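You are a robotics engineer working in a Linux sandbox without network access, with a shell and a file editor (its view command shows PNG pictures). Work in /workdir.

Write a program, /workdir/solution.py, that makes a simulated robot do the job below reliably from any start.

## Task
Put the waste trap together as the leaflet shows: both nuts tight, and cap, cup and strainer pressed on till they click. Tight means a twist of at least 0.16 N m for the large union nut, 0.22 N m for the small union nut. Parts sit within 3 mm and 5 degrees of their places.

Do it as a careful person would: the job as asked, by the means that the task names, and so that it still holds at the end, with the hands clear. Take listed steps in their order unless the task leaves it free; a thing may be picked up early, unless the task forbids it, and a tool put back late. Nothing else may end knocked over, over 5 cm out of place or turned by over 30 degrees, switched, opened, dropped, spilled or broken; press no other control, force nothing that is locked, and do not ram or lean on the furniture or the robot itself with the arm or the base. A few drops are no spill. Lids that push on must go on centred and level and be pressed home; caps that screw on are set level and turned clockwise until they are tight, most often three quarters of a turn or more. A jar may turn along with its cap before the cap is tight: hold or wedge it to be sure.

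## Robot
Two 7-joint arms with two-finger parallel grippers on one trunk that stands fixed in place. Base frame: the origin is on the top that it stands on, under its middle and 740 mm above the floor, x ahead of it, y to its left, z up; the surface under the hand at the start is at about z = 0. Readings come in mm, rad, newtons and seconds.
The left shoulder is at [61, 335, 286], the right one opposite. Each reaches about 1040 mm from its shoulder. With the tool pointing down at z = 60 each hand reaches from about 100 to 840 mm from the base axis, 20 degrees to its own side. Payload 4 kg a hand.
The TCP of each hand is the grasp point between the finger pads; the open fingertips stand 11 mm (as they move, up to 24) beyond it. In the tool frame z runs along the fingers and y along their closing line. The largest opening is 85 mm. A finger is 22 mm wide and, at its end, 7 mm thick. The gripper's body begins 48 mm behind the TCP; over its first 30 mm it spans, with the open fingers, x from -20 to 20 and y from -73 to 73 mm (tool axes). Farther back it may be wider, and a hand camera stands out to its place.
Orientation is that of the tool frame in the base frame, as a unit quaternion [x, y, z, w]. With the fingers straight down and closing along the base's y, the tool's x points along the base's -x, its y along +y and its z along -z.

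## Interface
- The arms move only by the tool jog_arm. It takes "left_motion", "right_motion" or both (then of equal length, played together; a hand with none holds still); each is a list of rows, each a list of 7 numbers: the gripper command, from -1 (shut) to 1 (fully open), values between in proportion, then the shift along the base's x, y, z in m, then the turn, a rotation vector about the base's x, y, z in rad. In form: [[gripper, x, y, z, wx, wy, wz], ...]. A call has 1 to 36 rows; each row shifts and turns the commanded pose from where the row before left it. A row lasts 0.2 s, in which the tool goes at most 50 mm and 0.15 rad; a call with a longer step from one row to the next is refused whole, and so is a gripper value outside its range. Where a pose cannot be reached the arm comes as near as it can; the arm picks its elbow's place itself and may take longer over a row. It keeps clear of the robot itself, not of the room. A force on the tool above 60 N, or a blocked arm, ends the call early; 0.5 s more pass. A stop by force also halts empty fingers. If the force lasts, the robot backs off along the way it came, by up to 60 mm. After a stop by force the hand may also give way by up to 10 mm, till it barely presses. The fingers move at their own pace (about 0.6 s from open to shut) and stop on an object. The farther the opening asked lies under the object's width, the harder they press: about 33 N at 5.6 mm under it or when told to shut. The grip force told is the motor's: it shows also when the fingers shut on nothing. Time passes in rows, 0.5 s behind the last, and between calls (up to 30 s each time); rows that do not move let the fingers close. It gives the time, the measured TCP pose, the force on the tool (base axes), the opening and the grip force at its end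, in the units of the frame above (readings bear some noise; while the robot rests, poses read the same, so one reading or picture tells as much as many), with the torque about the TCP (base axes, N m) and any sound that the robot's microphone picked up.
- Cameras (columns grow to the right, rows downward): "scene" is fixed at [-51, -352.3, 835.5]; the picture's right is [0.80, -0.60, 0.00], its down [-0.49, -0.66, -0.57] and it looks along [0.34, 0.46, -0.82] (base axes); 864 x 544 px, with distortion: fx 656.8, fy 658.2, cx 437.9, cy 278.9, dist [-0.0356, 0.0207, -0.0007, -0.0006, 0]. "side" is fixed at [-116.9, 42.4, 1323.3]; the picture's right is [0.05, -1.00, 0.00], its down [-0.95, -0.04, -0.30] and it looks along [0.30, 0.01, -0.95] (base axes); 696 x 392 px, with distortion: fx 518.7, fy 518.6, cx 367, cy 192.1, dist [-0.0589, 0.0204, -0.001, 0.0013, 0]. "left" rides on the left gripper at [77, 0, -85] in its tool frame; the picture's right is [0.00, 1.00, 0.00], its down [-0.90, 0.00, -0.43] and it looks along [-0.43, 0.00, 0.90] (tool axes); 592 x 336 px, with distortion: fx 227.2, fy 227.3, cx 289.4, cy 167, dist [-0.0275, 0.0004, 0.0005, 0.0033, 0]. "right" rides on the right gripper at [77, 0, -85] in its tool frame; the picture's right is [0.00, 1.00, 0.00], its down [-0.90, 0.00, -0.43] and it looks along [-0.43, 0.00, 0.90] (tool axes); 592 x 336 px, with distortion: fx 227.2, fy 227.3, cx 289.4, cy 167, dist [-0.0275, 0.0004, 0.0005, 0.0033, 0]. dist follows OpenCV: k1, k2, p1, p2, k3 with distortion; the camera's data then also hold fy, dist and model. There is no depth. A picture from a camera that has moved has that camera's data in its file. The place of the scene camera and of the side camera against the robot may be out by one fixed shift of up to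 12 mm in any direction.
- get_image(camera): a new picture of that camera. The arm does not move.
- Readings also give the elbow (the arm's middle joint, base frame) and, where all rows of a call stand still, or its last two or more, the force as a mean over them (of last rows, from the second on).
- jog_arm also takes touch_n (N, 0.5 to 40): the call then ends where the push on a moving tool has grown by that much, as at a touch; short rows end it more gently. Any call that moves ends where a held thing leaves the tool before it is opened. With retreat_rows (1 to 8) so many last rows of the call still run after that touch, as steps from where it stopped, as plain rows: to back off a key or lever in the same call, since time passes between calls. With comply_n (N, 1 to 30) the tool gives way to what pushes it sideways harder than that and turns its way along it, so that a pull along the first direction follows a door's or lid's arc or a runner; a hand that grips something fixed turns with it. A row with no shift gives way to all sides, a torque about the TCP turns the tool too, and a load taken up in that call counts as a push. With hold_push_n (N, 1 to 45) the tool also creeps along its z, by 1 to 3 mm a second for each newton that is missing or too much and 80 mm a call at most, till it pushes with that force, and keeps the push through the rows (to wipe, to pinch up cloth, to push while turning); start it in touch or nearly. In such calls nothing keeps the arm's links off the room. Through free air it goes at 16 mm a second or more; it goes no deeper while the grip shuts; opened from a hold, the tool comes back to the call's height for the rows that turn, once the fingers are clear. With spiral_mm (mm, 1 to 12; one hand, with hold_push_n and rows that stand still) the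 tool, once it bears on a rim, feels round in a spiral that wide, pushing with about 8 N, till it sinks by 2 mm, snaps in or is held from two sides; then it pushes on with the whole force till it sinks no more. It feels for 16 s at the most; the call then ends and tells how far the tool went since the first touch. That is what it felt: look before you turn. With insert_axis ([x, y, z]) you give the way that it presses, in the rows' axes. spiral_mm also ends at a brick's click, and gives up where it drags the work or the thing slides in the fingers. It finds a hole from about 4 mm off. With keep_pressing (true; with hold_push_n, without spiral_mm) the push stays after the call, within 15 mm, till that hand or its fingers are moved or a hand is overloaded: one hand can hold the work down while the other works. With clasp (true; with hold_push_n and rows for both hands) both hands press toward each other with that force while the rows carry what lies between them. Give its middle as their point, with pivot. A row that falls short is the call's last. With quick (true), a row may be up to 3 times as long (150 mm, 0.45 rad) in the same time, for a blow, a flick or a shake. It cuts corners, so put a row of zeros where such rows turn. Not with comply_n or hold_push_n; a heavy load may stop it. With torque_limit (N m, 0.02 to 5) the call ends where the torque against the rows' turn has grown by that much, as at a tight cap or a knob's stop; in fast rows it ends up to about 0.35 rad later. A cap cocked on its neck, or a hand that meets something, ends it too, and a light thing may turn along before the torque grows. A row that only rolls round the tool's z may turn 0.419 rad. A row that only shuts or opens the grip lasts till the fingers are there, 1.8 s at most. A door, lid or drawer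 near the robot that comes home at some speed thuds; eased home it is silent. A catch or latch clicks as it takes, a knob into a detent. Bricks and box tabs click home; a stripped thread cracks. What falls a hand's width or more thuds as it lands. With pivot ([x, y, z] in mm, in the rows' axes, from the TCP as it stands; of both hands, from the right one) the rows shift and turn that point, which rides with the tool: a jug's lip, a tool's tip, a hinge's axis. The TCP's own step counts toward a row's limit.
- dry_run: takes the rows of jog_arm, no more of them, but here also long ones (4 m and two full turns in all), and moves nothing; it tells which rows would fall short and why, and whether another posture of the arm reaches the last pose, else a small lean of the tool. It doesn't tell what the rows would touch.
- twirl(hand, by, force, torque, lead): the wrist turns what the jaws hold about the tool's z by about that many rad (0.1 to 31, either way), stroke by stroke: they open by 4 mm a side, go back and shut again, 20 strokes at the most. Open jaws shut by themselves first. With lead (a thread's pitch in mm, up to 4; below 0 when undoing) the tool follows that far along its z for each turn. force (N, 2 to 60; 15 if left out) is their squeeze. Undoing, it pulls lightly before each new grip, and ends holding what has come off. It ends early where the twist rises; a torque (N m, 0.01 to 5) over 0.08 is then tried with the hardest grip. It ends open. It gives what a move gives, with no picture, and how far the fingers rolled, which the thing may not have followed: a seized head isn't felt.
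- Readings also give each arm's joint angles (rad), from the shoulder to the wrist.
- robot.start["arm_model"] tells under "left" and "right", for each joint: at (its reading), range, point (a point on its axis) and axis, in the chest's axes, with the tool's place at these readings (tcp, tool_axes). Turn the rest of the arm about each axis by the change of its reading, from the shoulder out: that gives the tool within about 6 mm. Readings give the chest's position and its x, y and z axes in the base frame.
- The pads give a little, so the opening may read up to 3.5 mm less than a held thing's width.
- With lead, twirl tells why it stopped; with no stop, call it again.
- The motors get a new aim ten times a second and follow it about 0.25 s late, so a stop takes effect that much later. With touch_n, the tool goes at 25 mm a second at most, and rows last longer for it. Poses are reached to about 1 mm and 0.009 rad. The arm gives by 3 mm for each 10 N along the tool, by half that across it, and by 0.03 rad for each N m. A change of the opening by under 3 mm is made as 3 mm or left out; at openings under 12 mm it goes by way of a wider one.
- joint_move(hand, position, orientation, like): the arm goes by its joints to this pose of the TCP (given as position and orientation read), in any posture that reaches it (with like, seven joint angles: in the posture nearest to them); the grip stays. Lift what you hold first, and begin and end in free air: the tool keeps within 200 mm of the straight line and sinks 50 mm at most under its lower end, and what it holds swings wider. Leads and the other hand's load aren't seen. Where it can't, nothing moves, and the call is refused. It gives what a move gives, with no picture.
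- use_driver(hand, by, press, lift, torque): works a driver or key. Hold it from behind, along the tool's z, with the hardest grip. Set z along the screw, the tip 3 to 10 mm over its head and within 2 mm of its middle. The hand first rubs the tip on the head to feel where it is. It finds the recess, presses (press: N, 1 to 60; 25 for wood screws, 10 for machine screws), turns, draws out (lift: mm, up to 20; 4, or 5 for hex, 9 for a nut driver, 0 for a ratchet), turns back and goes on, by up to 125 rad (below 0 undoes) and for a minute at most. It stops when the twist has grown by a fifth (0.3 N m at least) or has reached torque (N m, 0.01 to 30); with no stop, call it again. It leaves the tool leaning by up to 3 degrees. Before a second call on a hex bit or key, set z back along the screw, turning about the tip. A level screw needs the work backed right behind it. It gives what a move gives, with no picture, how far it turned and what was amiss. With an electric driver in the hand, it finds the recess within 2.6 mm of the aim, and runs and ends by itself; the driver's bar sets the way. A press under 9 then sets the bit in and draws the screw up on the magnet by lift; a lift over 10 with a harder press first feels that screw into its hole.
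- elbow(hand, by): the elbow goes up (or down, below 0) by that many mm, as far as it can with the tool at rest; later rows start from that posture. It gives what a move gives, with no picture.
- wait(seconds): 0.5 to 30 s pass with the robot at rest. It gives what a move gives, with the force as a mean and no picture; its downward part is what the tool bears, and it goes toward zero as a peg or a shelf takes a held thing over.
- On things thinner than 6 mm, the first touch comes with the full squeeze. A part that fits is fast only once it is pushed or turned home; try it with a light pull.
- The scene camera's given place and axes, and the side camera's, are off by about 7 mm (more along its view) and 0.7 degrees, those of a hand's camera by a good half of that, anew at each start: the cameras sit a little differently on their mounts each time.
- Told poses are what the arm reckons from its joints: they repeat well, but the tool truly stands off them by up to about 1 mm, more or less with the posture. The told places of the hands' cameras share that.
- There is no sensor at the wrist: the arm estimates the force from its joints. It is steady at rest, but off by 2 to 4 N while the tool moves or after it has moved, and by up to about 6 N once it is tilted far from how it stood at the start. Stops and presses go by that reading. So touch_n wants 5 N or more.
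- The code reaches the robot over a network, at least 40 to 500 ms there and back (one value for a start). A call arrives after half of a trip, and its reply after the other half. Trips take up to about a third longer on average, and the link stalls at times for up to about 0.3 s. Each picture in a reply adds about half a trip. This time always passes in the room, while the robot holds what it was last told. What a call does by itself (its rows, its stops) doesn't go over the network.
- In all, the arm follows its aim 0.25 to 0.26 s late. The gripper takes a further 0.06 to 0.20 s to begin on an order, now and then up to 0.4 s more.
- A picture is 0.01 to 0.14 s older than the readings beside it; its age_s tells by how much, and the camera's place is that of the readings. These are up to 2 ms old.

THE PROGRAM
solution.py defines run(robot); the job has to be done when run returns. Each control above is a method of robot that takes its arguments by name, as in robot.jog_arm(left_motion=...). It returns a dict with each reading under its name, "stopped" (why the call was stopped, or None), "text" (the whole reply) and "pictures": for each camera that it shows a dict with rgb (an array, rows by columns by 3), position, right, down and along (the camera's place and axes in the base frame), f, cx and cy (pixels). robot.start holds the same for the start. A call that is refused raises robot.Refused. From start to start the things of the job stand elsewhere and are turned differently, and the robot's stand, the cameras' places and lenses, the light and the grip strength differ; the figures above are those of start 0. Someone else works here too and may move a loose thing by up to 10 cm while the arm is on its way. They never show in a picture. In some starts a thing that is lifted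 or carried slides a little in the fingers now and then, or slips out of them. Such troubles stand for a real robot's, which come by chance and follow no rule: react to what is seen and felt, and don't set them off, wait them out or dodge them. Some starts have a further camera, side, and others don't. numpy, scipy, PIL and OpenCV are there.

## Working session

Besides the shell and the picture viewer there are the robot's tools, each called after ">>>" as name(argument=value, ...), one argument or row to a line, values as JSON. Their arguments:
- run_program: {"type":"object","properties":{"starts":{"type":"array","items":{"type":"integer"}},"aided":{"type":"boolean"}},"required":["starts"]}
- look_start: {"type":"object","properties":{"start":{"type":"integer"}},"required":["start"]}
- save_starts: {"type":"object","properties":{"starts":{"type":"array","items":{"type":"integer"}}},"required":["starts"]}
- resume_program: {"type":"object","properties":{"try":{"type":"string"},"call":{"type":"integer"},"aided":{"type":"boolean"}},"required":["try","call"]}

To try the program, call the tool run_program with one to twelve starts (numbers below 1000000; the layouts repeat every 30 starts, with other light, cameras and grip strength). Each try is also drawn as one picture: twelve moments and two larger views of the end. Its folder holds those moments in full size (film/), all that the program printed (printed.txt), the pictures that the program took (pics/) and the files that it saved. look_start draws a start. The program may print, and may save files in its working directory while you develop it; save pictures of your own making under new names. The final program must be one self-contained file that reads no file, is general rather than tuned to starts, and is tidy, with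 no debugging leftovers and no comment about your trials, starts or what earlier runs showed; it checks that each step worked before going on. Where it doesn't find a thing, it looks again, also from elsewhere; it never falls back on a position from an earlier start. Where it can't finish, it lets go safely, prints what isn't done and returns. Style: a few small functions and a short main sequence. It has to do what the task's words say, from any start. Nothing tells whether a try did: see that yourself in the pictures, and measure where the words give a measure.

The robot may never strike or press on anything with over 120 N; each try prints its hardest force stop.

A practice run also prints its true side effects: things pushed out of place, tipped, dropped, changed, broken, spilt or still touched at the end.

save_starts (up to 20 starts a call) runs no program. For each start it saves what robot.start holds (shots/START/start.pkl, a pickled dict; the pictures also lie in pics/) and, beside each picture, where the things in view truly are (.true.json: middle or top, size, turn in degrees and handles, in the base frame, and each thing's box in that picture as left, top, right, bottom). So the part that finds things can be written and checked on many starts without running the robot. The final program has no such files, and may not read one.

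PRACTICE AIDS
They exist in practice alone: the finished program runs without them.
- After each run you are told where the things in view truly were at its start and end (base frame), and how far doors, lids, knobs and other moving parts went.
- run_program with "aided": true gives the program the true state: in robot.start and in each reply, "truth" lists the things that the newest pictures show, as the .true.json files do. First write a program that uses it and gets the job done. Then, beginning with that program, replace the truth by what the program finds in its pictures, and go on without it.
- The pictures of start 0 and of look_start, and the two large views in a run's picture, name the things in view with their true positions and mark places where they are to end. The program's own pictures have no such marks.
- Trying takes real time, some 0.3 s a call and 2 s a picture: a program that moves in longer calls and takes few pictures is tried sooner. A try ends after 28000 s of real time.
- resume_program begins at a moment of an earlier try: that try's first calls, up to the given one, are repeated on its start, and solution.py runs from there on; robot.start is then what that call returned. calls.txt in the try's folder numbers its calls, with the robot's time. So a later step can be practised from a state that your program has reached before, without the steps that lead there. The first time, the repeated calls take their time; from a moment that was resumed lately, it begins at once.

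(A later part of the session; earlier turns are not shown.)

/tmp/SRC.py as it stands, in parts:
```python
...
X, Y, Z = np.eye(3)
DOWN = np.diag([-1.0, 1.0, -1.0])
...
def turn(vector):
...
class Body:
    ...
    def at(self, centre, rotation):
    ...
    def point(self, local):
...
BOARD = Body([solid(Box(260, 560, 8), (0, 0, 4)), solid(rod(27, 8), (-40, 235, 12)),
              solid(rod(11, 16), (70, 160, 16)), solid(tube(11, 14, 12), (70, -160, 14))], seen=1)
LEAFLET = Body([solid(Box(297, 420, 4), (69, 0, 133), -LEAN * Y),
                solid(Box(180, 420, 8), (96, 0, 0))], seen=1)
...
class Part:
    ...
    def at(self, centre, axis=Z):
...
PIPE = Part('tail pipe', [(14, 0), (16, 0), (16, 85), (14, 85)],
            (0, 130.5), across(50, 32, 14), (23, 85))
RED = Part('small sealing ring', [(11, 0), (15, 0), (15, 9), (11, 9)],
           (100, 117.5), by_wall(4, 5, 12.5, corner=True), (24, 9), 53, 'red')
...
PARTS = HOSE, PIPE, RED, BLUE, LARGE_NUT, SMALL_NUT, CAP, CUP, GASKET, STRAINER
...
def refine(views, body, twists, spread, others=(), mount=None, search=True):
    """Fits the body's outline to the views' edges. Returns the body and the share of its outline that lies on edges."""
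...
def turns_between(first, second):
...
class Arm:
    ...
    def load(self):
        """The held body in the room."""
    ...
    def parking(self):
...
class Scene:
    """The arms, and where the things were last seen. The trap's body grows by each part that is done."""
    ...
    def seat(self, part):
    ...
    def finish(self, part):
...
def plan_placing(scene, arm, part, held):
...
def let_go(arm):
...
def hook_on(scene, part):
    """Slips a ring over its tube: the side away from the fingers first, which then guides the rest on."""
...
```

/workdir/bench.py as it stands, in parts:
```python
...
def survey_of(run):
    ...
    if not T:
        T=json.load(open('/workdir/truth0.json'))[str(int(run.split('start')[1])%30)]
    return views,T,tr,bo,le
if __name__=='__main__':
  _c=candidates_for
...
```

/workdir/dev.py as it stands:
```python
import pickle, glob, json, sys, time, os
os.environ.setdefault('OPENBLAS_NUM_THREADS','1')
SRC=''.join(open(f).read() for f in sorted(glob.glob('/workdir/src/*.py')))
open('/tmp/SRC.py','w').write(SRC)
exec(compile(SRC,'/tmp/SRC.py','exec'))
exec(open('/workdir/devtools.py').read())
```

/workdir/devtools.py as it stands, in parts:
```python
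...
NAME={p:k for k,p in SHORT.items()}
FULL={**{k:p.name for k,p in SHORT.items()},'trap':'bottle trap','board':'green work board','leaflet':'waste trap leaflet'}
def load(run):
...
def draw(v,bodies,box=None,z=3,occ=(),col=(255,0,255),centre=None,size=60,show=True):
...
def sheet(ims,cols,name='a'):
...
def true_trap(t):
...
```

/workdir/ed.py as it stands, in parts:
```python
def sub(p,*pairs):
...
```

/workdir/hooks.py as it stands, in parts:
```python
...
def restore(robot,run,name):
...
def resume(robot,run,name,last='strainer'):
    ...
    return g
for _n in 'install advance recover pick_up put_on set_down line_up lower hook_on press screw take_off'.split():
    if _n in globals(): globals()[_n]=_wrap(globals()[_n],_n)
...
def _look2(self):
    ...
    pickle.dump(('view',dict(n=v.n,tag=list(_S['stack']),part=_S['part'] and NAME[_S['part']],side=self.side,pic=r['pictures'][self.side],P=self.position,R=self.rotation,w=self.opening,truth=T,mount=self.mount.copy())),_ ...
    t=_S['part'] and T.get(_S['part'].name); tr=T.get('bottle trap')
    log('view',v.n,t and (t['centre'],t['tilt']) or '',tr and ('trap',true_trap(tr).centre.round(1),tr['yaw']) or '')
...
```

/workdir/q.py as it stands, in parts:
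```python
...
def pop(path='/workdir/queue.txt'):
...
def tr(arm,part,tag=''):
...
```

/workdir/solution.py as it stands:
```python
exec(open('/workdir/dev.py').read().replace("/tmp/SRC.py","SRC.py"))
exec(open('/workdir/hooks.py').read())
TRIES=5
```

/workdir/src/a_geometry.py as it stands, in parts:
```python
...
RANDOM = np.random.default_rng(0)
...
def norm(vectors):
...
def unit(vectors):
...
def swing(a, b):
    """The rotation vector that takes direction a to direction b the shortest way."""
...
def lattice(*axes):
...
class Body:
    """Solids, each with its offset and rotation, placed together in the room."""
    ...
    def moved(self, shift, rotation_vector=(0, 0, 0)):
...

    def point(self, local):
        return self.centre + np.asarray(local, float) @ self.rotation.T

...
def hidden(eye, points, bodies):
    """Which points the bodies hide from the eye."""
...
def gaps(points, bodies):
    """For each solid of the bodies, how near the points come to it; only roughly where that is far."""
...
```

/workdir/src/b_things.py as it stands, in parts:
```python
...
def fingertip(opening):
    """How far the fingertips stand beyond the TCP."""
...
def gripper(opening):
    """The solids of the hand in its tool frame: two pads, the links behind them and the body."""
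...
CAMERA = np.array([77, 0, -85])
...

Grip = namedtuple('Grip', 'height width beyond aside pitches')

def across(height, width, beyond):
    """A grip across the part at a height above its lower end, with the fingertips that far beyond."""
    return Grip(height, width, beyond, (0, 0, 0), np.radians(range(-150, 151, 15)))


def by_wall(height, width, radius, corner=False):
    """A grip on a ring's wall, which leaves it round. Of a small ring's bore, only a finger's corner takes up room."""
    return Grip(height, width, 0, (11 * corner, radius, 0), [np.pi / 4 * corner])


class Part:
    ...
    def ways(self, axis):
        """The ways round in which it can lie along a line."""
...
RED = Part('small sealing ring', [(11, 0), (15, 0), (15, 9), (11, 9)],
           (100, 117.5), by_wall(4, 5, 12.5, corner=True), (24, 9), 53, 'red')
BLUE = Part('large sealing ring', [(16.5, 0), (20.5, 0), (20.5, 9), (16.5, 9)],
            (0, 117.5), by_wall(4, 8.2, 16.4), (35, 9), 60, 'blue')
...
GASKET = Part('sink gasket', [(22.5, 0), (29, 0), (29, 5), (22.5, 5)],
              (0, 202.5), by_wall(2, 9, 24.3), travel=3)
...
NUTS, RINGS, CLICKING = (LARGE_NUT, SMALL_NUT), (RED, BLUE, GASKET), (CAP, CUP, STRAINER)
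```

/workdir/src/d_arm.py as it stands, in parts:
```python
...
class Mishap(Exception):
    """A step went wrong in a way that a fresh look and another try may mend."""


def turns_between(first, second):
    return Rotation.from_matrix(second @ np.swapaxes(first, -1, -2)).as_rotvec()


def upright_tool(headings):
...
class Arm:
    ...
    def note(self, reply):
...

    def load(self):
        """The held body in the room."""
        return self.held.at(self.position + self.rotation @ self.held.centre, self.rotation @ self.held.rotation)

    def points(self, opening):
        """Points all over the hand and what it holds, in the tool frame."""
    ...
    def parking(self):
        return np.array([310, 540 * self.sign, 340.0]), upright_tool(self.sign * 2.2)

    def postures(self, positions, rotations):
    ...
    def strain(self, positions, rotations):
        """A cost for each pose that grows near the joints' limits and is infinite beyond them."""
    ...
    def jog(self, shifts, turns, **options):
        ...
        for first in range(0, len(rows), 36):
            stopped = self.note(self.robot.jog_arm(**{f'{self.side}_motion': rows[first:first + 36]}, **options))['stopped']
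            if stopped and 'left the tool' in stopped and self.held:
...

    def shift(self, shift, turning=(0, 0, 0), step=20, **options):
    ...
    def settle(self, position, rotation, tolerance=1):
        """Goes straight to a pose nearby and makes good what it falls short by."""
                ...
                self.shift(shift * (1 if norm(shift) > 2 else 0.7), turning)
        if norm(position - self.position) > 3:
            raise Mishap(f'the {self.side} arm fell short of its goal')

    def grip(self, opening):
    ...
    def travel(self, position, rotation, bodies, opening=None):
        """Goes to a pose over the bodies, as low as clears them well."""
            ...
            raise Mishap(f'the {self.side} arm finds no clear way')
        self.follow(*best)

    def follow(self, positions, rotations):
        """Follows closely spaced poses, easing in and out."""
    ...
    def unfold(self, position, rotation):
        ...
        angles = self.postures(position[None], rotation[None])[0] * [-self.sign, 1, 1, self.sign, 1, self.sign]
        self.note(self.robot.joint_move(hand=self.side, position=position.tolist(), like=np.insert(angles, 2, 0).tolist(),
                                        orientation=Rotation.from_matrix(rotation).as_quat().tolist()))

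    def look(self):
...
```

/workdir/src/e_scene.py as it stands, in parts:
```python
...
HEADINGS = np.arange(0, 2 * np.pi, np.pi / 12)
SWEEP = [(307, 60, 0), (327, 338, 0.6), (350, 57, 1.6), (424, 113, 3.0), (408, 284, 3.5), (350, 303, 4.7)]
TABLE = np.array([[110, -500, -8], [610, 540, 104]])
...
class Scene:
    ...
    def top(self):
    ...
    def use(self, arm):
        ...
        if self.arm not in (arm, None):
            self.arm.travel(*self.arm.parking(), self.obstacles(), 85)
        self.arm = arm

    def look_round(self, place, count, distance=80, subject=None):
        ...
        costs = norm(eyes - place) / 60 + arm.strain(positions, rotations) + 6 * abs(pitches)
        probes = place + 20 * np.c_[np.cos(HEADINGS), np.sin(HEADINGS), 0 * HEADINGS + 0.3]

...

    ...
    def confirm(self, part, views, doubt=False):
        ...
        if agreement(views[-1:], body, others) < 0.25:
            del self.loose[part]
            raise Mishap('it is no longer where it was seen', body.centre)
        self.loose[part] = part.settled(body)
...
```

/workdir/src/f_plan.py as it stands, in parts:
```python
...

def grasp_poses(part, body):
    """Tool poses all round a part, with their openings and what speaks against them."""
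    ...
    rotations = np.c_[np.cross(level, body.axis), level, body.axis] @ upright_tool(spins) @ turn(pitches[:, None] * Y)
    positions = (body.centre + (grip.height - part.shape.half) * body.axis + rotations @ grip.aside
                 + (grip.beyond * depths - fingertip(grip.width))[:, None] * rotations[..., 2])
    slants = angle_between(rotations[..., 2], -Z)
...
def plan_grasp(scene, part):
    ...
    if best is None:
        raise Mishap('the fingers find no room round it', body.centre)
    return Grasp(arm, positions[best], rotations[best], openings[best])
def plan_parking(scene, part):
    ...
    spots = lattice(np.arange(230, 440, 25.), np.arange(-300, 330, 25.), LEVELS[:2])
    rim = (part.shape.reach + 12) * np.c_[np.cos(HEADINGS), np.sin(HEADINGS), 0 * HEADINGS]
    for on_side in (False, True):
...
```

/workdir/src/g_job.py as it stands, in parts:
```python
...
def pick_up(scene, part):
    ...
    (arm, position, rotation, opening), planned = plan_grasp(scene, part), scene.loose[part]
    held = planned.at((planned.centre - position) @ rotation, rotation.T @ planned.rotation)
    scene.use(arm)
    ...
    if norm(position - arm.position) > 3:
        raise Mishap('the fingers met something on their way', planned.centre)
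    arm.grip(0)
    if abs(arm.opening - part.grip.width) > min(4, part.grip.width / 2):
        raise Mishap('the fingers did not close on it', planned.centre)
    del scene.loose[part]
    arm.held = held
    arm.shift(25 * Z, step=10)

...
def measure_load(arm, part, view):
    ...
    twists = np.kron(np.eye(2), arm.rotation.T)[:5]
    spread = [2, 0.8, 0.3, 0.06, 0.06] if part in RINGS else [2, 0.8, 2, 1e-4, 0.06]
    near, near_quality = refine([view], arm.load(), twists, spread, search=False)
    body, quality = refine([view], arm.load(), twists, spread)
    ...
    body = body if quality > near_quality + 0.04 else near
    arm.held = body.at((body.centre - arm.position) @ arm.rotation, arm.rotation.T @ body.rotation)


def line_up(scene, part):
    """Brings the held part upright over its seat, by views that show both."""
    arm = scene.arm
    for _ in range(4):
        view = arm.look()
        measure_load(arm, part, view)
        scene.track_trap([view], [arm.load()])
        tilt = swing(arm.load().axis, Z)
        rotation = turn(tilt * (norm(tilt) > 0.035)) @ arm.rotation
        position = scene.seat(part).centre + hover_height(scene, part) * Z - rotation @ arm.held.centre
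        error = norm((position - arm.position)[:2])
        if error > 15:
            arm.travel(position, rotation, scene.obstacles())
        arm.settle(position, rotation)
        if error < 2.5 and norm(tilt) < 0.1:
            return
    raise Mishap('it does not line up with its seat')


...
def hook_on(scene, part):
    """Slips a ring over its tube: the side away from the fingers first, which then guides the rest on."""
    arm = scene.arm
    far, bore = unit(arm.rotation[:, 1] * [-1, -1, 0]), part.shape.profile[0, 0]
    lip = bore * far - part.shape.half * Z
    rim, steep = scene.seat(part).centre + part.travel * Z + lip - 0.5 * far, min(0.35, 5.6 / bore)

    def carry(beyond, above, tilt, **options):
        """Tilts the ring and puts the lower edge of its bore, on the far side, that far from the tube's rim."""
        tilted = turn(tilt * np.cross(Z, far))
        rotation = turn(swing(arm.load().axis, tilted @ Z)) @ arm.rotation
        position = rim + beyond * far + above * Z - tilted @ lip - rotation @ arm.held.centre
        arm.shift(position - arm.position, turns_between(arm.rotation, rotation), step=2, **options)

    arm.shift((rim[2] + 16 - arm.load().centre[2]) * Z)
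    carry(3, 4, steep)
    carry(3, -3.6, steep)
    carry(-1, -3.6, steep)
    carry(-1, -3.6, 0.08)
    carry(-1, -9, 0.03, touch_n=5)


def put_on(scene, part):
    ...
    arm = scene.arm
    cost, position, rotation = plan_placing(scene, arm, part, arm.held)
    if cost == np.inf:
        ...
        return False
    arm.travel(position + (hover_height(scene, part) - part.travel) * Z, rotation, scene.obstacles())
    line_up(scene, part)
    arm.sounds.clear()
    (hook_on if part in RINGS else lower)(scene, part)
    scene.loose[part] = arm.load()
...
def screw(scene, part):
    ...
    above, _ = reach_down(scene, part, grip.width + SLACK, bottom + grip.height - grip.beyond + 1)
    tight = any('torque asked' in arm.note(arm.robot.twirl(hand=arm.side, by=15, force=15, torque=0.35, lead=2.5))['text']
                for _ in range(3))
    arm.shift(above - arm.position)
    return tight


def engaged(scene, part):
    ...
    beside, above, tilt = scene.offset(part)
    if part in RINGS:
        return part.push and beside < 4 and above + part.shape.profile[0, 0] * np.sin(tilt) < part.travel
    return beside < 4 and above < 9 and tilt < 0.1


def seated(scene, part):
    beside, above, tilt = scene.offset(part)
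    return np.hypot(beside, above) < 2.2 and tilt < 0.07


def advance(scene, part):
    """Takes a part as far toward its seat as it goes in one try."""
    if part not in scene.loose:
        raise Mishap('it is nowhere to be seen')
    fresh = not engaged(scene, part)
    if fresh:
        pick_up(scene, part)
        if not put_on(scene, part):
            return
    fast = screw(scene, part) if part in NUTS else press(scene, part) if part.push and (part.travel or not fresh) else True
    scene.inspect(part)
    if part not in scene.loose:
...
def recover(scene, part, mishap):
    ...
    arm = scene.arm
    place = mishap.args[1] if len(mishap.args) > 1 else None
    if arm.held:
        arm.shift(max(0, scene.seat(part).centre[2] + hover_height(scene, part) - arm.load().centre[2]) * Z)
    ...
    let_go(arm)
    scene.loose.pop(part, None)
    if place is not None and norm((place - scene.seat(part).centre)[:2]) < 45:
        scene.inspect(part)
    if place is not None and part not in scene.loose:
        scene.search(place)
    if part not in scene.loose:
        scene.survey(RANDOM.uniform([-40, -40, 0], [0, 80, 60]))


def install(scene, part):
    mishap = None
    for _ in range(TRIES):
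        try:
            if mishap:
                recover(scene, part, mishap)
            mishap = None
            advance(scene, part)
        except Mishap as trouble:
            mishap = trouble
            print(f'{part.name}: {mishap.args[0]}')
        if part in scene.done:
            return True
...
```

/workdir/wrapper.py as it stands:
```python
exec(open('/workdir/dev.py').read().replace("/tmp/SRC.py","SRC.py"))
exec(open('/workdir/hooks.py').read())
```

View /workdir/v/a.png

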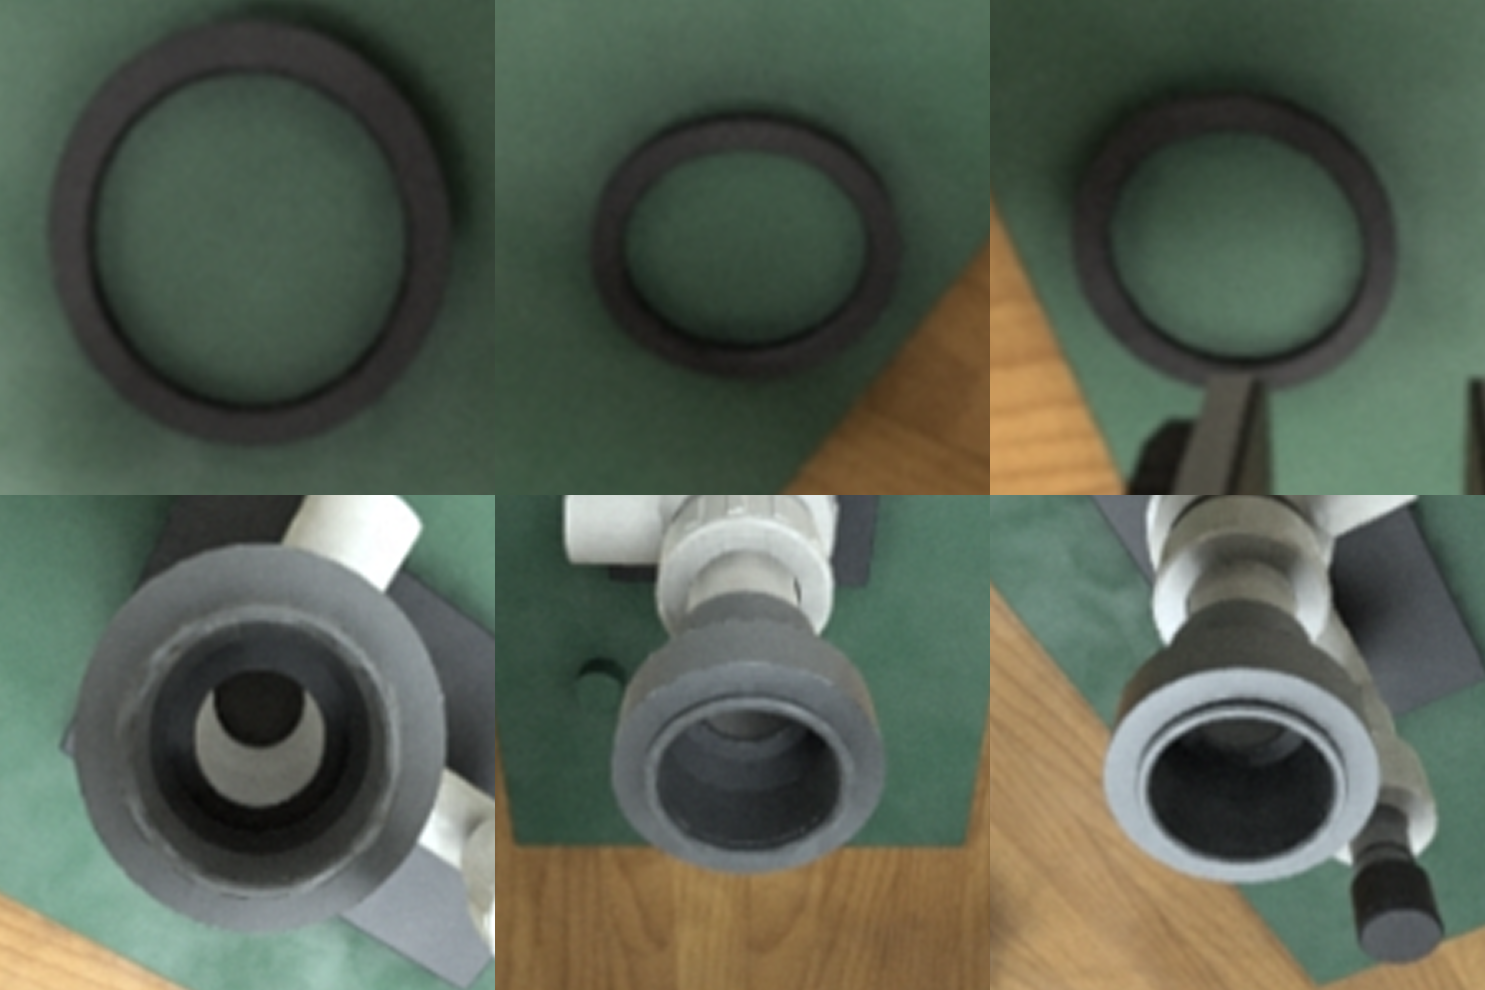

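```bash
cd /workdir; for r in runs/040* runs/039*; do echo -n "$r: "; grep -B1 "< seated" $r/log.txt | grep offset | sed 's/.*offset //' | tr '\n' ' '; echo; done | cut -c1-260
cat > pl1.py <<'E'
from dev import *
TR=json.load(open('/workdir/truth0.json'))
class Fake:
    start=pickle.load(open('/workdir/shots/0/start.pkl','rb'))
def scene_of(n,upto):
    T=TR[str(n)]; sc=Scene(Fake); sc.trap=true_trap(T['bottle trap'])
    b=T['green work board']; l=T['waste trap leaflet']; Rb=turn(np.radians(b['yaw']+90)*Z); Rl=turn(np.radians(l['yaw']+90)*Z)
    sc.props=[BOARD.at([*b['centre'][:2],0],Rb),LEAFLET.at(np.array([*l['centre'][:2],0])-Rl@[96,0,0],Rl)]
    for a in sc.arms: a.position,a.rotation=a.parking()
    for p in PARTS[:PARTS.index(upto)]: sc.loose[p]=0; sc.finish(p)
    return sc,T
if __name__=='__main__':
  for n in range(30):
    sc,T=scene_of(n,RED); out=[]
    for pitch in (45,30,-30):
        R=DOWN@turn(np.radians(pitch)*Y); pos=R@[11*np.sign(pitch),12.5,-24.5]; held=RED.at(-pos@R,Z@R)
        out.append([round(float(plan_placing(sc,a,RED,held)[0]),1) for a in sc.arms])
    print(n,sc.seat(RED).centre.round(),out,'red at',T['small sealing ring']['centre'])
E
python pl1.py
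```

```text
runs/040_start32: (0.21, 1.35, 0.01) (0.28, 0.54, 0.00) 
runs/040_start33: (0.70, -1.17, 0.03) (0.92, 0.47, 0.03) 
runs/040_start38: (0.82, 0.99, 0.00) (0.47, 0.42, 0.01) (0.64, 1.24, 0.03) 
runs/040_start47: (1.61, 0.64, 0.04) (0.31, 0.53, 0.01) (2.01, 44.65, 0.66) (2.42, 44.82, 0.75) (2.65, 45.00, 0.72) (2.67, 45.02, 0.73) (3.18, 45.34, 0.79) 
runs/040_start48: (0.25, 0.71, 0.01) (0.32, 0.21, 0.01) (0.42, 0.45, 0.02) (0.18, 0.96, 0.03) (0.62, 1.07, 0.05) (1.87, 1.80, 0.07) (0.59, 1.73, 0.06) (1.01, 0.79, 0.04) (0.66, 0.81, 0.01) 
runs/040_start60: (0.47, 0.65, 0.01) (0.05, 0.26, 0.01) (0.52, 0.78, 0.00) (0.52, 1.10, 0.04) (0.54, 0.56, 0.03) (0.95, 1.16, 0.06) 
runs/039_start32: (0.55, 1.15, 0.00) (0.67, 0.48, 0.00) 
runs/039_start33: 
runs/039_start38: (0.74, 0.86, 0.01) (0.28, 0.75, 0.00) (0.34, 22.87, 0.20) (0.12, 1.62, 0.01) (1.20, 54.28, 0.28) (0.70, 53.62, 0.20) 
runs/039_start47: (0.24, 0.38, 0.01) (0.95, 0.06, 0.01) 
runs/039_start48: (0.78, 0.88, 0.02) (0.16, 0.23, 0.01) (0.13, 0.69, 0.02) (1.92, 54.68, 0.38) 
runs/039_start60: (0.60, 0.79, 0.01) (0.20, 0.66, 0.00) (0.72, 1.08, 0.06) (0.95, 53.11, 0.19) 
0 [272. 101. 118.] [[2.0, 1.2], [1.4, 1.0], [1.1, 1.0]] red at [402.0, -148.0, 13.0]
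1 [262. -21. 118.] [[1.5, 1.5], [1.1, 1.2], [1.1, 1.0]] red at [295.0, -229.0, 10.0]
2 [383.  45. 118.] [[1.4, 1.1], [1.1, 1.0], [1.0, 1.0]] red at [242.0, -151.0, 13.0]
3 [169. 105. 118.] [[inf, 1.3], [1.7, 1.1], [1.2, 1.1]] red at [350.0, -141.0, 13.0]
4 [ 242. -121.  118.] [[1.2, 2.1], [1.0, 1.4], [1.0, 1.1]] red at [337.0, -338.0, 13.0]
5 [270.  20. 118.] [[1.6, 1.4], [1.2, 1.1], [1.1, 1.0]] red at [284.0, -112.0, 13.0]
6 [309.  99. 117.] [[1.8, 1.1], [1.3, 1.0], [1.1, 1.0]] red at [266.0, -68.0, 13.0]
7 [345. -25. 118.] [[1.3, 1.3], [1.0, 1.1], [1.0, 1.0]] red at [375.0, -124.0, 13.0]
8 [246.  83. 118.] [[2.0, 1.2], [1.4, 1.0], [1.1, 1.0]] red at [339.0, -52.0, 13.0]
9 [326. 102. 118.] [[1.7, 1.1], [1.3, 1.0], [1.0, 1.0]] red at [265.0, -46.0, 13.0]
10 [385. -25. 117.] [[1.2, 1.2], [1.0, 1.0], [1.0, 1.0]] red at [221.0, -142.0, 13.0]
11 [379. -16. 118.] [[1.2, 1.2], [1.0, 1.0], [1.0, 1.0]] red at [245.0, -100.0, 13.0]
12 [304.  -4. 117.] [[1.4, 1.4], [1.1, 1.1], [1.0, 1.0]] red at [237.0, -189.0, 13.0]
13 [339.  99. 118.] [[1.7, 1.1], [1.2, 1.0], [1.0, 1.0]] red at [290.0, -131.0, 13.0]
14 [267.   4. 118.] [[1.5, 1.4], [1.2, 1.1], [1.1, 1.1]] red at [365.0, -185.0, 13.0]
15 [285.  16. 118.] [[1.6, 1.4], [1.2, 1.1], [1.0, 1.0]] red at [290.0, -180.0, 13.0]
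16 [444. -23. 118.] [[1.1, 1.1], [1.0, 1.0], [0.9, 0.9]] red at [463.0, -223.0, 13.0]
17 [ 341. -122.  118.] [[1.1, 1.6], [1.0, 1.2], [1.0, 1.0]] red at [420.0, -370.0, 5.0]
18 [345.  75. 118.] [[1.5, 1.1], [1.2, 1.0], [1.0, 1.0]] red at [321.0, -159.0, 9.0]
19 [349. -99. 118.] [[1.1, 1.5], [1.0, 1.1], [1.0, 1.0]] red at [338.0, -223.0, 13.0]
20 [345. -25. 118.] [[1.3, 1.3], [1.0, 1.1], [1.0, 1.0]] red at [210.0, -98.0, 10.0]
21 [366. 103. 117.] [[1.6, 1.1], [1.2, 1.0], [1.0, 1.0]] red at [380.0, -269.0, 5.0]
22 [340. -10. 118.] [[1.3, 1.3], [1.1, 1.0], [1.0, 1.0]] red at [246.0, -79.0, 13.0]
23 [295.  25. 118.] [[1.5, 1.3], [1.2, 1.1], [1.0, 1.0]] red at [388.0, -141.0, 13.0]
24 [176.  61. 118.] [[2.2, 1.4], [1.5, 1.1], [1.2, 1.1]] red at [377.0, -176.0, 13.0]
25 [326. -63. 118.] [[1.2, 1.5], [1.0, 1.1], [1.0, 1.0]] red at [312.0, -233.0, 13.0]
26 [154.  44. 118.] [[2.1, 1.5], [1.5, 1.1], [1.2, 1.2]] red at [398.0, -219.0, 5.0]
27 [307. -20. 118.] [[1.4, 1.4], [1.1, 1.1], [1.0, 1.0]] red at [267.0, 95.0, 13.0]
28 [437. 111. 117.] [[1.3, 1.0], [1.1, 0.9], [1.0, 1.0]] red at [404.0, -159.0, 13.0]
29 [345. -25. 118.] [[1.3, 1.3], [1.0, 1.1], [1.0, 1.0]] red at [250.0, -50.0, 13.0]
```

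```bash
cd /workdir; python - <<'E'
from vw import *
TR=json.load(open('truth0.json'))
print([(n,T['bottle trap']['centre'][2],T['bottle trap']['tilt'],T['bottle trap']['foot_top_z']) for n,T in TR.items() if T['bottle trap']['foot_top_z']!=[8,113]])
print([(n,T['green work board']['centre'],T['green work board']['tilt'],T['green work board']['foot_top_z']) for n,T in TR.items() if T['green work board']['foot_top_z']!=TR['0']['green work board']['foot_top_z']], TR['0']['green work board'])
L,V,F=read('040_start33'); d=pickle.load(open('runs/040_start33/state_hose.pkl','rb')); tr=TRAP.at(*d['trap']); bo=BOARD.at(*d['props'][0])
vs=[L[n] for n in range(20)]
ims=[draw(L[n],[tr,bo],z=1.25) for n in (0,2,10,12)]
sheet(ims,2)
r,q=refine(vs,tr,np.eye(6),[2,2,3,.03,.03,.02],[bo]); print(r.centre,np.degrees(turns_between(tr.rotation,r.rotation)),q, refine(vs,tr,STANDING,[2,2,.02],[bo])[1]); print(r.point([[0,0,113],[100,0,113]]),tr.point([[0,0,113],[100,0,113]]))
E
```

```text
[('3', 59.0, 1, [4.0, 114.0])]
[] {'name': 'green work board', 'centre': [295.0, 80.0, 12.0], 'size': [560.0, 260.0, 24.0], 'yaw': -90.0, 'tilt': 0, 'foot_top_z': [0.0, 24.0], 'box': [277, -13, 600, 108]}
[269.93 113.08   0.04] [ 0.14 -0.63 -0.2 ] 0.4508159537331571 0.43507042175808486
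[[268.68 112.81 113.03]
 [168.95 105.58 111.91]] [[268.63 113.09 113.  ]
 [168.92 105.52 113.  ]]
```

View /workdir/v/a.png

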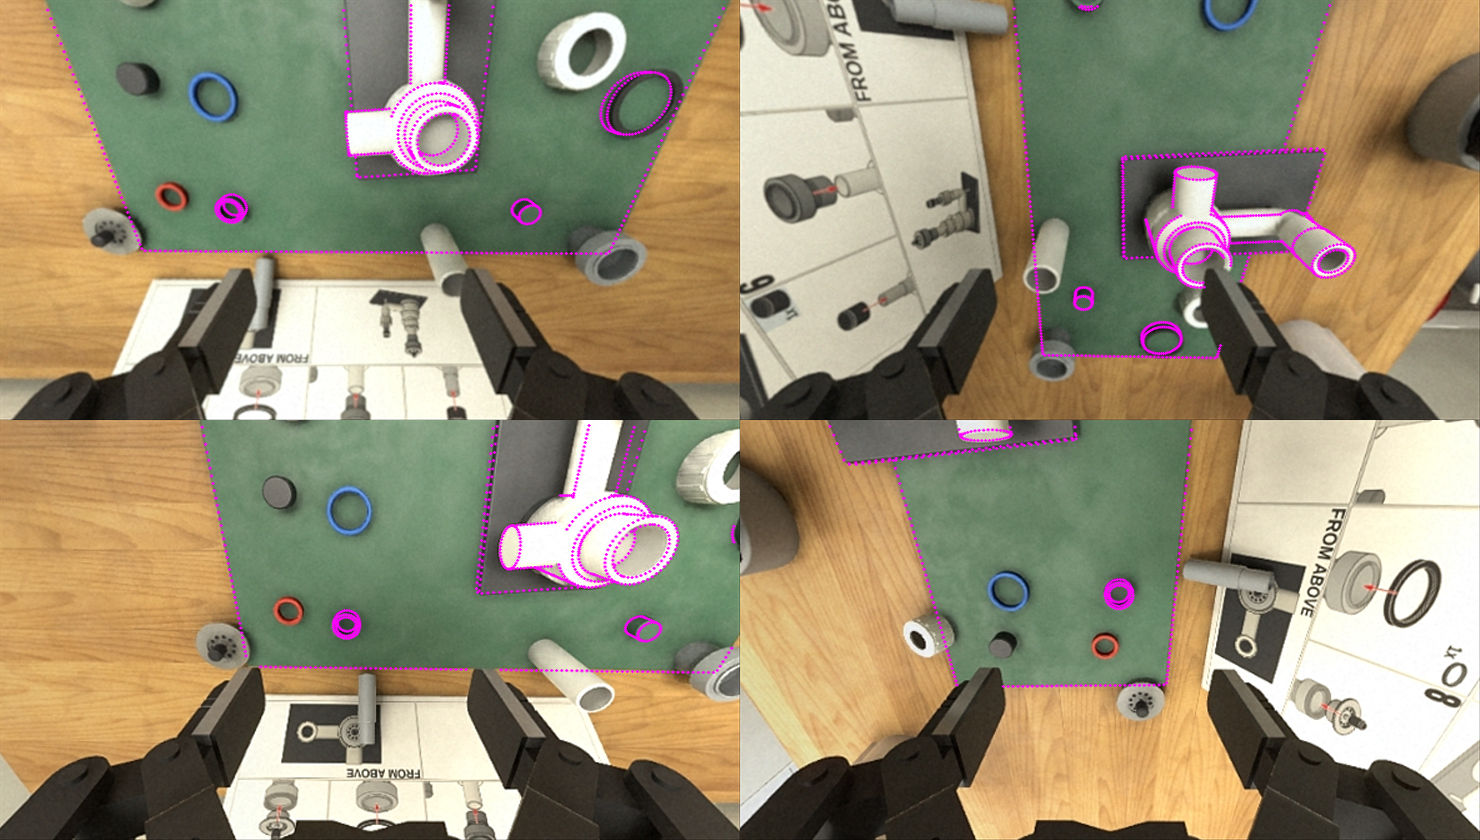

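```bash
cd /workdir; python - <<'E'
import ed
ed.sub('src/b_things.py',
("Grip = namedtuple('Grip', 'height width beyond aside pitches')","Grip = namedtuple('Grip', 'height width beyond wall pitches')"),
("return Grip(height, width, beyond, (0, 0, 0), np.radians(range(-150, 151, 15)))","return Grip(height, width, beyond, 0, np.radians(range(-150, 151, 15)))"),
('''def by_wall(height, width, radius, corner=False):
    """A grip on a ring's wall, which leaves it round. Of a small ring's bore, only a finger's corner takes up room."""
    return Grip(height, width, 0, (11 * corner, radius, 0), [np.pi / 4 * corner])''',
'''def by_wall(height, width, radius, pitches=(0,)):
    """A grip on a ring's wall, which leaves it round. A pitched finger puts only its corner into a narrow bore."""
    return Grip(height, width, 0, radius, np.radians(pitches))'''),
("by_wall(4, 5, 12.5, corner=True)","by_wall(4, 5, 12.5, (30, 45))"))
ed.sub('src/f_plan.py',
('''    positions = (body.centre + (grip.height - part.shape.half) * body.axis + rotations @ grip.aside
                 + (grip.beyond * depths - fingertip(grip.width))[:, None] * rotations[..., 2])''',
'''    corners = 11 * np.sign(pitches * grip.wall)
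    offsets = np.c_[corners, np.full(len(spins), grip.wall), grip.beyond * depths - fingertip(grip.width)]
    positions = body.centre + (grip.height - part.shape.half) * body.axis + np.einsum('nij,nj->ni', rotations, offsets)'''))
ed.sub('src/d_arm.py',
('''    """A step went wrong in a way that a fresh look and another try may mend."""
''','''    """A step went wrong in a way that a fresh look and another try may mend."""

    def __init__(self, what, place=None):
        super().__init__(what)
        self.place = place
'''),
("np.array([310, 540 * self.sign, 340.0])","np.array([330, 610 * self.sign, 310.0])"),
('''    def load(self):''','''    def call(self, control, **arguments):
        try:
            return self.note(getattr(self.robot, control)(**arguments))
        except self.robot.Refused as refusal:
            raise Mishap(f'the robot refused: {refusal}') from refusal

    def load(self):'''),
("self.note(self.robot.jog_arm(**{f'{self.side}_motion': rows[first:first + 36]}, **options))['stopped']",
 "self.call('jog_arm', **{f'{self.side}_motion': rows[first:first + 36]}, **options)['stopped']"),
('''        if norm(position - self.position) > 3:
            raise Mishap(f'the {self.side} arm fell short of its goal')
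''','''        self.expect(position, 3)

    def expect(self, position, tolerance):
        if norm((position - self.position) * [1, 1, 0.4]) > tolerance:
            raise Mishap(f'the {self.side} arm fell short of its goal')
'''),
('''        self.follow(*best)
''','''        self.follow(*best)
        self.expect(position, 25)
'''),
('''        self.note(self.robot.joint_move(hand=self.side, position=position.tolist(), like=np.insert(angles, 2, 0).tolist(),
                                        orientation=Rotation.from_matrix(rotation).as_quat().tolist()))
''','''        self.call('joint_move', hand=self.side, position=position.tolist(), like=np.insert(angles, 2, 0).tolist(),
                  orientation=Rotation.from_matrix(rotation).as_quat().tolist())

    def park(self, bodies):
        """Goes out of the other arm's way and puts the elbow up again if it has swung aside."""
        self.travel(*self.parking(), bodies, 85)
        if abs(self.joints[2]) > 0.4:
            self.unfold(*self.parking())
'''))
ed.sub('src/e_scene.py',
("            self.arm.travel(*self.arm.parking(), self.obstacles(), 85)\n","            self.arm.park(self.obstacles())\n"))
ed.sub('src/g_job.py',
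('''        raise Mishap('the fingers met something on their way', planned.centre)
    arm.grip(0)''','''        raise Mishap('the fingers met something on their way')
    if part is GASKET:
        arm.shift(-6 * Z, step=1.2, touch_n=6)
    arm.grip(0)'''),
("raise Mishap('the fingers did not close on it', planned.centre)","raise Mishap('the fingers did not close on it')"),
("    arm.held = held\n","    arm.held = held.moved((position - arm.position)[2] * rotation[2])\n"),
('''    spread = [2, 0.8, 0.3, 0.06, 0.06] if part in RINGS else [2, 0.8, 2, 1e-4, 0.06]
''','''    spread = [2 if part is RED else 0.4, 0.8, 0.6, 0.06, 0.06] if part in RINGS else [2, 0.8, 2, 1e-4, 0.06]
'''),
('''def line_up(scene, part):
    """Brings the held part upright over its seat, by views that show both."""
    arm = scene.arm
    for _ in range(4):
        view = arm.look()
        measure_load(arm, part, view)
        scene.track_trap([view], [arm.load()])
        tilt = swing(arm.load().axis, Z)
        rotation = turn(tilt * (norm(tilt) > 0.035)) @ arm.rotation
        position = scene.seat(part).centre + hover_height(scene, part) * Z - rotation @ arm.held.centre
        error = norm((position - arm.position)[:2])
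        if error > 15:
            arm.travel(position, rotation, scene.obstacles())
        arm.settle(position, rotation)
        if error < 2.5 and norm(tilt) < 0.1:
            return
    raise Mishap('it does not line up with its seat')
''','''def line_up(scene, part, rotation):
    """Brings the held part upright over its seat, by views that show both."""
    arm = scene.arm

    def hover():
        return scene.seat(part).centre + hover_height(scene, part) * Z - rotation @ arm.held.centre

    for _ in range(4):
        expected = hover()
        arm.travel(plan_sighting(scene, part, expected, rotation), rotation, scene.obstacles())
        view = arm.look()
        measure_load(arm, part, view)
        scene.track_trap([view], [arm.load()])
        tilt = swing(arm.load().axis, Z)
        rotation = turn(tilt * (norm(tilt) > 0.035)) @ arm.rotation
        if norm((hover() - expected)[:2]) < 4 and norm(tilt) < 0.1:
            return arm.settle(hover(), rotation)
    raise Mishap('it does not line up with its seat')
'''),
('''    """Slips a ring over its tube: the side away from the fingers first, which then guides the rest on."""
    arm = scene.arm
    far, bore = unit(arm.rotation[:, 1] * [-1, -1, 0]), part.shape.profile[0, 0]
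    lip = bore * far - part.shape.half * Z
    rim, steep = scene.seat(part).centre + part.travel * Z + lip - 0.5 * far, min(0.35, 5.6 / bore)

    def carry(beyond, above, tilt, **options):
        """Tilts the ring and puts the lower edge of its bore, on the far side, that far from the tube's rim."""
        tilted = turn(tilt * np.cross(Z, far))
        rotation = turn(swing(arm.load().axis, tilted @ Z)) @ arm.rotation
        position = rim + beyond * far + above * Z - tilted @ lip - rotation @ arm.held.centre
        arm.shift(position - arm.position, turns_between(arm.rotation, rotation), step=2, **options)

    arm.shift((rim[2] + 16 - arm.load().centre[2]) * Z)
    carry(3, 4, steep)
    carry(3, -3.6, steep)
    carry(-1, -3.6, steep)
    carry(-1, -3.6, 0.08)
    carry(-1, -9, 0.03, touch_n=5)
''','''    """Slips a ring over its tube like a button through its hole: one side first, which then guides the rest on."""
    arm, bore = scene.arm, part.shape.profile[0, 0]
    centre = scene.seat(part).centre + part.travel * Z

    def pose(side, beyond, above, tilt):
        """The tool's pose that dips the ring toward a side, with the edge of its bore there that far from the rim."""
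        lip, tilted = bore * side - part.shape.half * Z, turn(tilt * np.cross(Z, side))
        rotation = turn(swing(arm.load().axis, tilted @ Z)) @ arm.rotation
        return centre + lip + beyond * side + above * Z - tilted @ lip - rotation @ arm.held.centre, rotation

    sides = unit(np.outer([1, -1], arm.rotation[:, 0] * [1, 1, 0]))
    side = sides[arm.strain(*map(np.array, zip(*[pose(side, 0, 0, 0.34) for side in sides]))).argmin()]
    for stage in (2.5, 6, 0.34), (2.5, -3.6, 0.34), (-1.7, -3.6, 0.34), (-1.7, -3.6, 0.08), (-1.7, -9, 0.03):
        position, rotation = pose(side, *stage)
        arm.shift(position - arm.position, turns_between(arm.rotation, rotation), step=2, **{'touch_n': 5} if stage[1] < -4 else {})
'''),
('''    cost, position, rotation = plan_placing(scene, arm, part, arm.held)''','''    cost, _, rotation = plan_placing(scene, arm, part, arm.held)'''),
('''    arm.travel(position + (hover_height(scene, part) - part.travel) * Z, rotation, scene.obstacles())
    line_up(scene, part)''','''    line_up(scene, part, rotation)'''),
("(hook_on if part in RINGS else lower)(scene, part)","(hook_on if part in (RED, BLUE) else lower)(scene, part)"),
('''    tight = any('torque asked' in arm.note(arm.robot.twirl(hand=arm.side, by=15, force=15, torque=0.35, lead=2.5))['text']
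                for _ in range(3))
    arm.shift(above - arm.position)
    return tight
''','''    tight = any('torque asked' in arm.call('twirl', hand=arm.side, by=15, force=15, torque=0.35, lead=2.5)['text']
                for _ in range(3))
    arm.shift(above - arm.position)
    return tight


def square_up(scene, part):
    """Centres the gasket, so that it drops over the cup's lip, by nipping it and the equally wide cup both ways."""
    arm, width = scene.arm, 2 * part.shape.radius
    above, _ = reach_down(scene, part, width + SLACK, part.seat[2] - 10)
    for last in False, True:
        arm.grip(width - 2)
        arm.grip(width + SLACK)
        if not last:
            arm.shift(0 * Z, np.sign(arm.sign * arm.joints[6] + 1e-6) * np.pi / 2 * Z)
    arm.shift(above - arm.position)
    return True
'''),
('''    if part in RINGS:
        return part.push and beside < 4 and above + part.shape.profile[0, 0] * np.sin(tilt) < part.travel
    return beside < 4 and above < 9 and tilt < 0.1
''','''    if part in (RED, BLUE):
        return beside < 4 and above + part.shape.radius * np.sin(tilt) < part.travel
    return beside < 4 and above < 9 and tilt < 0.12
'''),
("return np.hypot(beside, above) < 2.2 and tilt < 0.07","return np.hypot(beside, above) < 2.8 and tilt < 0.085"),
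('''def advance(scene, part):
    """Takes a part as far toward its seat as it goes in one try."""
    if part not in scene.loose:
        raise Mishap('it is nowhere to be seen')
    fresh = not engaged(scene, part)
    if fresh:
        pick_up(scene, part)
        if not put_on(scene, part):
            return
    fast = screw(scene, part) if part in NUTS else press(scene, part) if part.push and (part.travel or not fresh) else True
''','''def advance(scene, part, afresh):
    """Takes a part as far toward its seat as it goes in one try."""
    if afresh:
        pick_up(scene, part)
        if not put_on(scene, part):
            return
    drive_home = screw if part in NUTS else square_up if part is GASKET else press
    fast = drive_home(scene, part) if part.travel or not afresh else True
'''),
('''    place = mishap.args[1] if len(mishap.args) > 1 else None
''',''),
('''    scene.loose.pop(part, None)
    if place is not None and norm((place - scene.seat(part).centre)[:2]) < 45:
        scene.inspect(part)
    if place is not None and part not in scene.loose:
        scene.search(place)
    if part not in scene.loose:
        scene.survey(RANDOM.uniform([-40, -40, 0], [0, 80, 60]))
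''','''    if abs(arm.joints[2]) > 0.8:
        arm.shift(max(0, scene.top() + 140 - arm.position[2]) * Z)
        arm.unfold(arm.position, arm.rotation)
    place = scene.loose.pop(part).centre if part in scene.loose else mishap.place
    if place is None or norm((place - scene.seat(part).centre)[:2]) < 45:
        scene.inspect(part)
    if place is not None and part not in scene.loose:
        scene.search(place)
    if part not in scene.loose:
        scene.survey(RANDOM.uniform([-40, -40, 0], [0, 80, 60]))
'''),
('''    mishap = None
    for _ in range(TRIES):
        try:
            if mishap:
                recover(scene, part, mishap)
            mishap = None
            advance(scene, part)
        except Mishap as trouble:
            mishap = trouble
            print(f'{part.name}: {mishap.args[0]}')
''','''    """Tries until the part is home. One that a further push has not moved on is taken off and put on anew."""
    mishap, afresh = None, True
    for _ in range(TRIES):
        try:
            if mishap:
                recover(scene, part, mishap)
            mishap = None
            if part not in scene.loose:
                raise Mishap('it is nowhere to be seen')
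            afresh = not engaged(scene, part) or not (afresh or part in NUTS)
            advance(scene, part, afresh)
        except Mishap as trouble:
            mishap = trouble
            print(f'{part.name}: {mishap}')
'''))
ed.sub('src/f_plan.py',
('''def grasp_poses(''','''def plan_sighting(scene, part, position, rotation):
    """A place near the one over the seat from which the camera sees the seat past the hand and its load."""
    arm, ahead = scene.arm, unit(rotation[:, 0] * [1, 1, 0])
    probes = scene.seat(part).centre + (part.travel - part.shape.half) * Z + part.shape.radius * CIRCLE
    probes[:, 2] = np.maximum(probes[:, 2], 113)
    places = position + lattice([0, -25, -50], [0, -30, 30]) @ [ahead, np.cross(Z, ahead)]

    def drawback(i):
        if gaps(places[i] + arm.points(0) @ rotation.T, scene.obstacles()).min() < 10:
            return np.inf
        hand = [Body(gripper(arm.opening), places[i], rotation), arm.held.carried(places[i], rotation)]
        return 4 * hidden(places[i] + rotation @ CAMERA, probes, hand).mean()

    costs = norm(places - position) / 50 + arm.strain(places, np.tile(rotation, (len(places), 1, 1)))
    return places[np.argmin([cost + drawback(i) for i, cost in enumerate(costs)])]


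def grasp_poses('''),
("rim = (part.shape.reach + 12) * np.c_[np.cos(HEADINGS), np.sin(HEADINGS), 0 * HEADINGS]","rim = (part.shape.reach + 12) * CIRCLE"),
("raise Mishap('the fingers find no room round it', body.centre)","raise Mishap('the fingers find no room round it')"))
ed.sub('src/e_scene.py',
("SWEEP = [","CIRCLE = np.c_[np.cos(HEADINGS), np.sin(HEADINGS), 0 * HEADINGS]\nSWEEP = ["),
("probes = place + 20 * np.c_[np.cos(HEADINGS), np.sin(HEADINGS), 0 * HEADINGS + 0.3]","probes = place + 20 * CIRCLE + 6 * Z"),
('''            del self.loose[part]
            raise Mishap('it is no longer where it was seen', body.centre)''','''            raise Mishap('it is no longer where it was seen')'''))
ed.sub('src/a_geometry.py',
('''    def point(self, local):''','''    def carried(self, position, rotation):
        """The body in the room, if its place is given in a frame with that pose."""
        return self.at(position + rotation @ self.centre, rotation @ self.rotation)

    def seen_from(self, position, rotation):
        """The body in a frame with that pose."""
        return self.at((self.centre - position) @ rotation, rotation.T @ self.rotation)

    def point(self, local):'''))
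ed.sub('src/d_arm.py',("return self.held.at(self.position + self.rotation @ self.held.centre, self.rotation @ self.held.rotation)","return self.held.carried(self.position, self.rotation)"))
ed.sub('src/g_job.py',
("held = planned.at((planned.centre - position) @ rotation, rotation.T @ planned.rotation)","held = planned.seen_from(position, rotation)"),
("arm.held = body.at((body.centre - arm.position) @ arm.rotation, arm.rotation.T @ body.rotation)","arm.held = body.seen_from(arm.position, arm.rotation)"))
ed.sub('hooks.py',("hook_on press screw take_off","hook_on press screw square_up take_off"))
E
cat q.py; cat wrapper.py; python - <<'E'
import os; os.chdir('/workdir')
from pl1 import *
sc,T=scene_of(3,RED); a=sc.arms[0]
# sign of the heading change that lowers |q7|
for a in sc.arms:
    P=np.array([[330,0,200.]]*2); print(a.side,a.postures(P,upright_tool(np.array([1.0,1.2])))[:,5])
E
```

```text
import fcntl
def pop(path='/workdir/queue.txt'):
    with open(path,'r+') as f:
        fcntl.flock(f,fcntl.LOCK_EX); L=f.read().split('\n'); f.seek(0); f.truncate(); f.write('\n'.join(L[1:]))
    return eval(L[0])
def tr(arm,part,tag=''):
    arm.look(); t=_S['truth'][part.name]; print(tag,arm.position.round(1),'w',arm.opening,arm.squeeze,'f',arm.force,'|',t['centre'],t['tilt'])
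exec(open('/workdir/dev.py').read().replace("/tmp/SRC.py","SRC.py"))
exec(open('/workdir/hooks.py').read())
left [1.25 1.05]
right [3.03 2.83]
```

```bash
cd /workdir; cp wrapper.py solution.py; cat >> solution.py <<'E'
exec(open('/workdir/q.py').read())
TRIES=3
def experiment(robot):
    if robot.start['time_s']>600: return resume(robot,'040_start48','gasket')
    sc=restore(robot,'040_start38','blue'); _S['part']=BLUE
    pick_up(sc,BLUE); arm=sc.arm
    _,_,rot=plan_placing(sc,arm,BLUE,arm.held)
    for dx,dy in [(0,0),(2,0),(-2,0),(0,2),(0,-2),(1.5,1.5),(-1.5,-1.5),(0,0)]:
        line_up(sc,BLUE,rot); tr(arm,BLUE,'hover'); 
        t0=sc.trap; sc.trap=t0.moved(arm.rotation@[dx,dy,0]*[1,1,0])
        hook_on(sc,BLUE); tr(arm,BLUE,str((dx,dy))); t=_S['truth'][PIPE.name]; print('     pipe',t['centre'],t['tilt'])
        sc.trap=t0
        if (dx,dy)!=(0,0) or _S['n']<8: arm.shift(25*Z,step=4)
    sc.loose[BLUE]=arm.load(); let_go(arm); tr(arm,BLUE,'released'); press(sc,BLUE); tr(arm,BLUE,'pressed')
E
```

```text
(no output)
```

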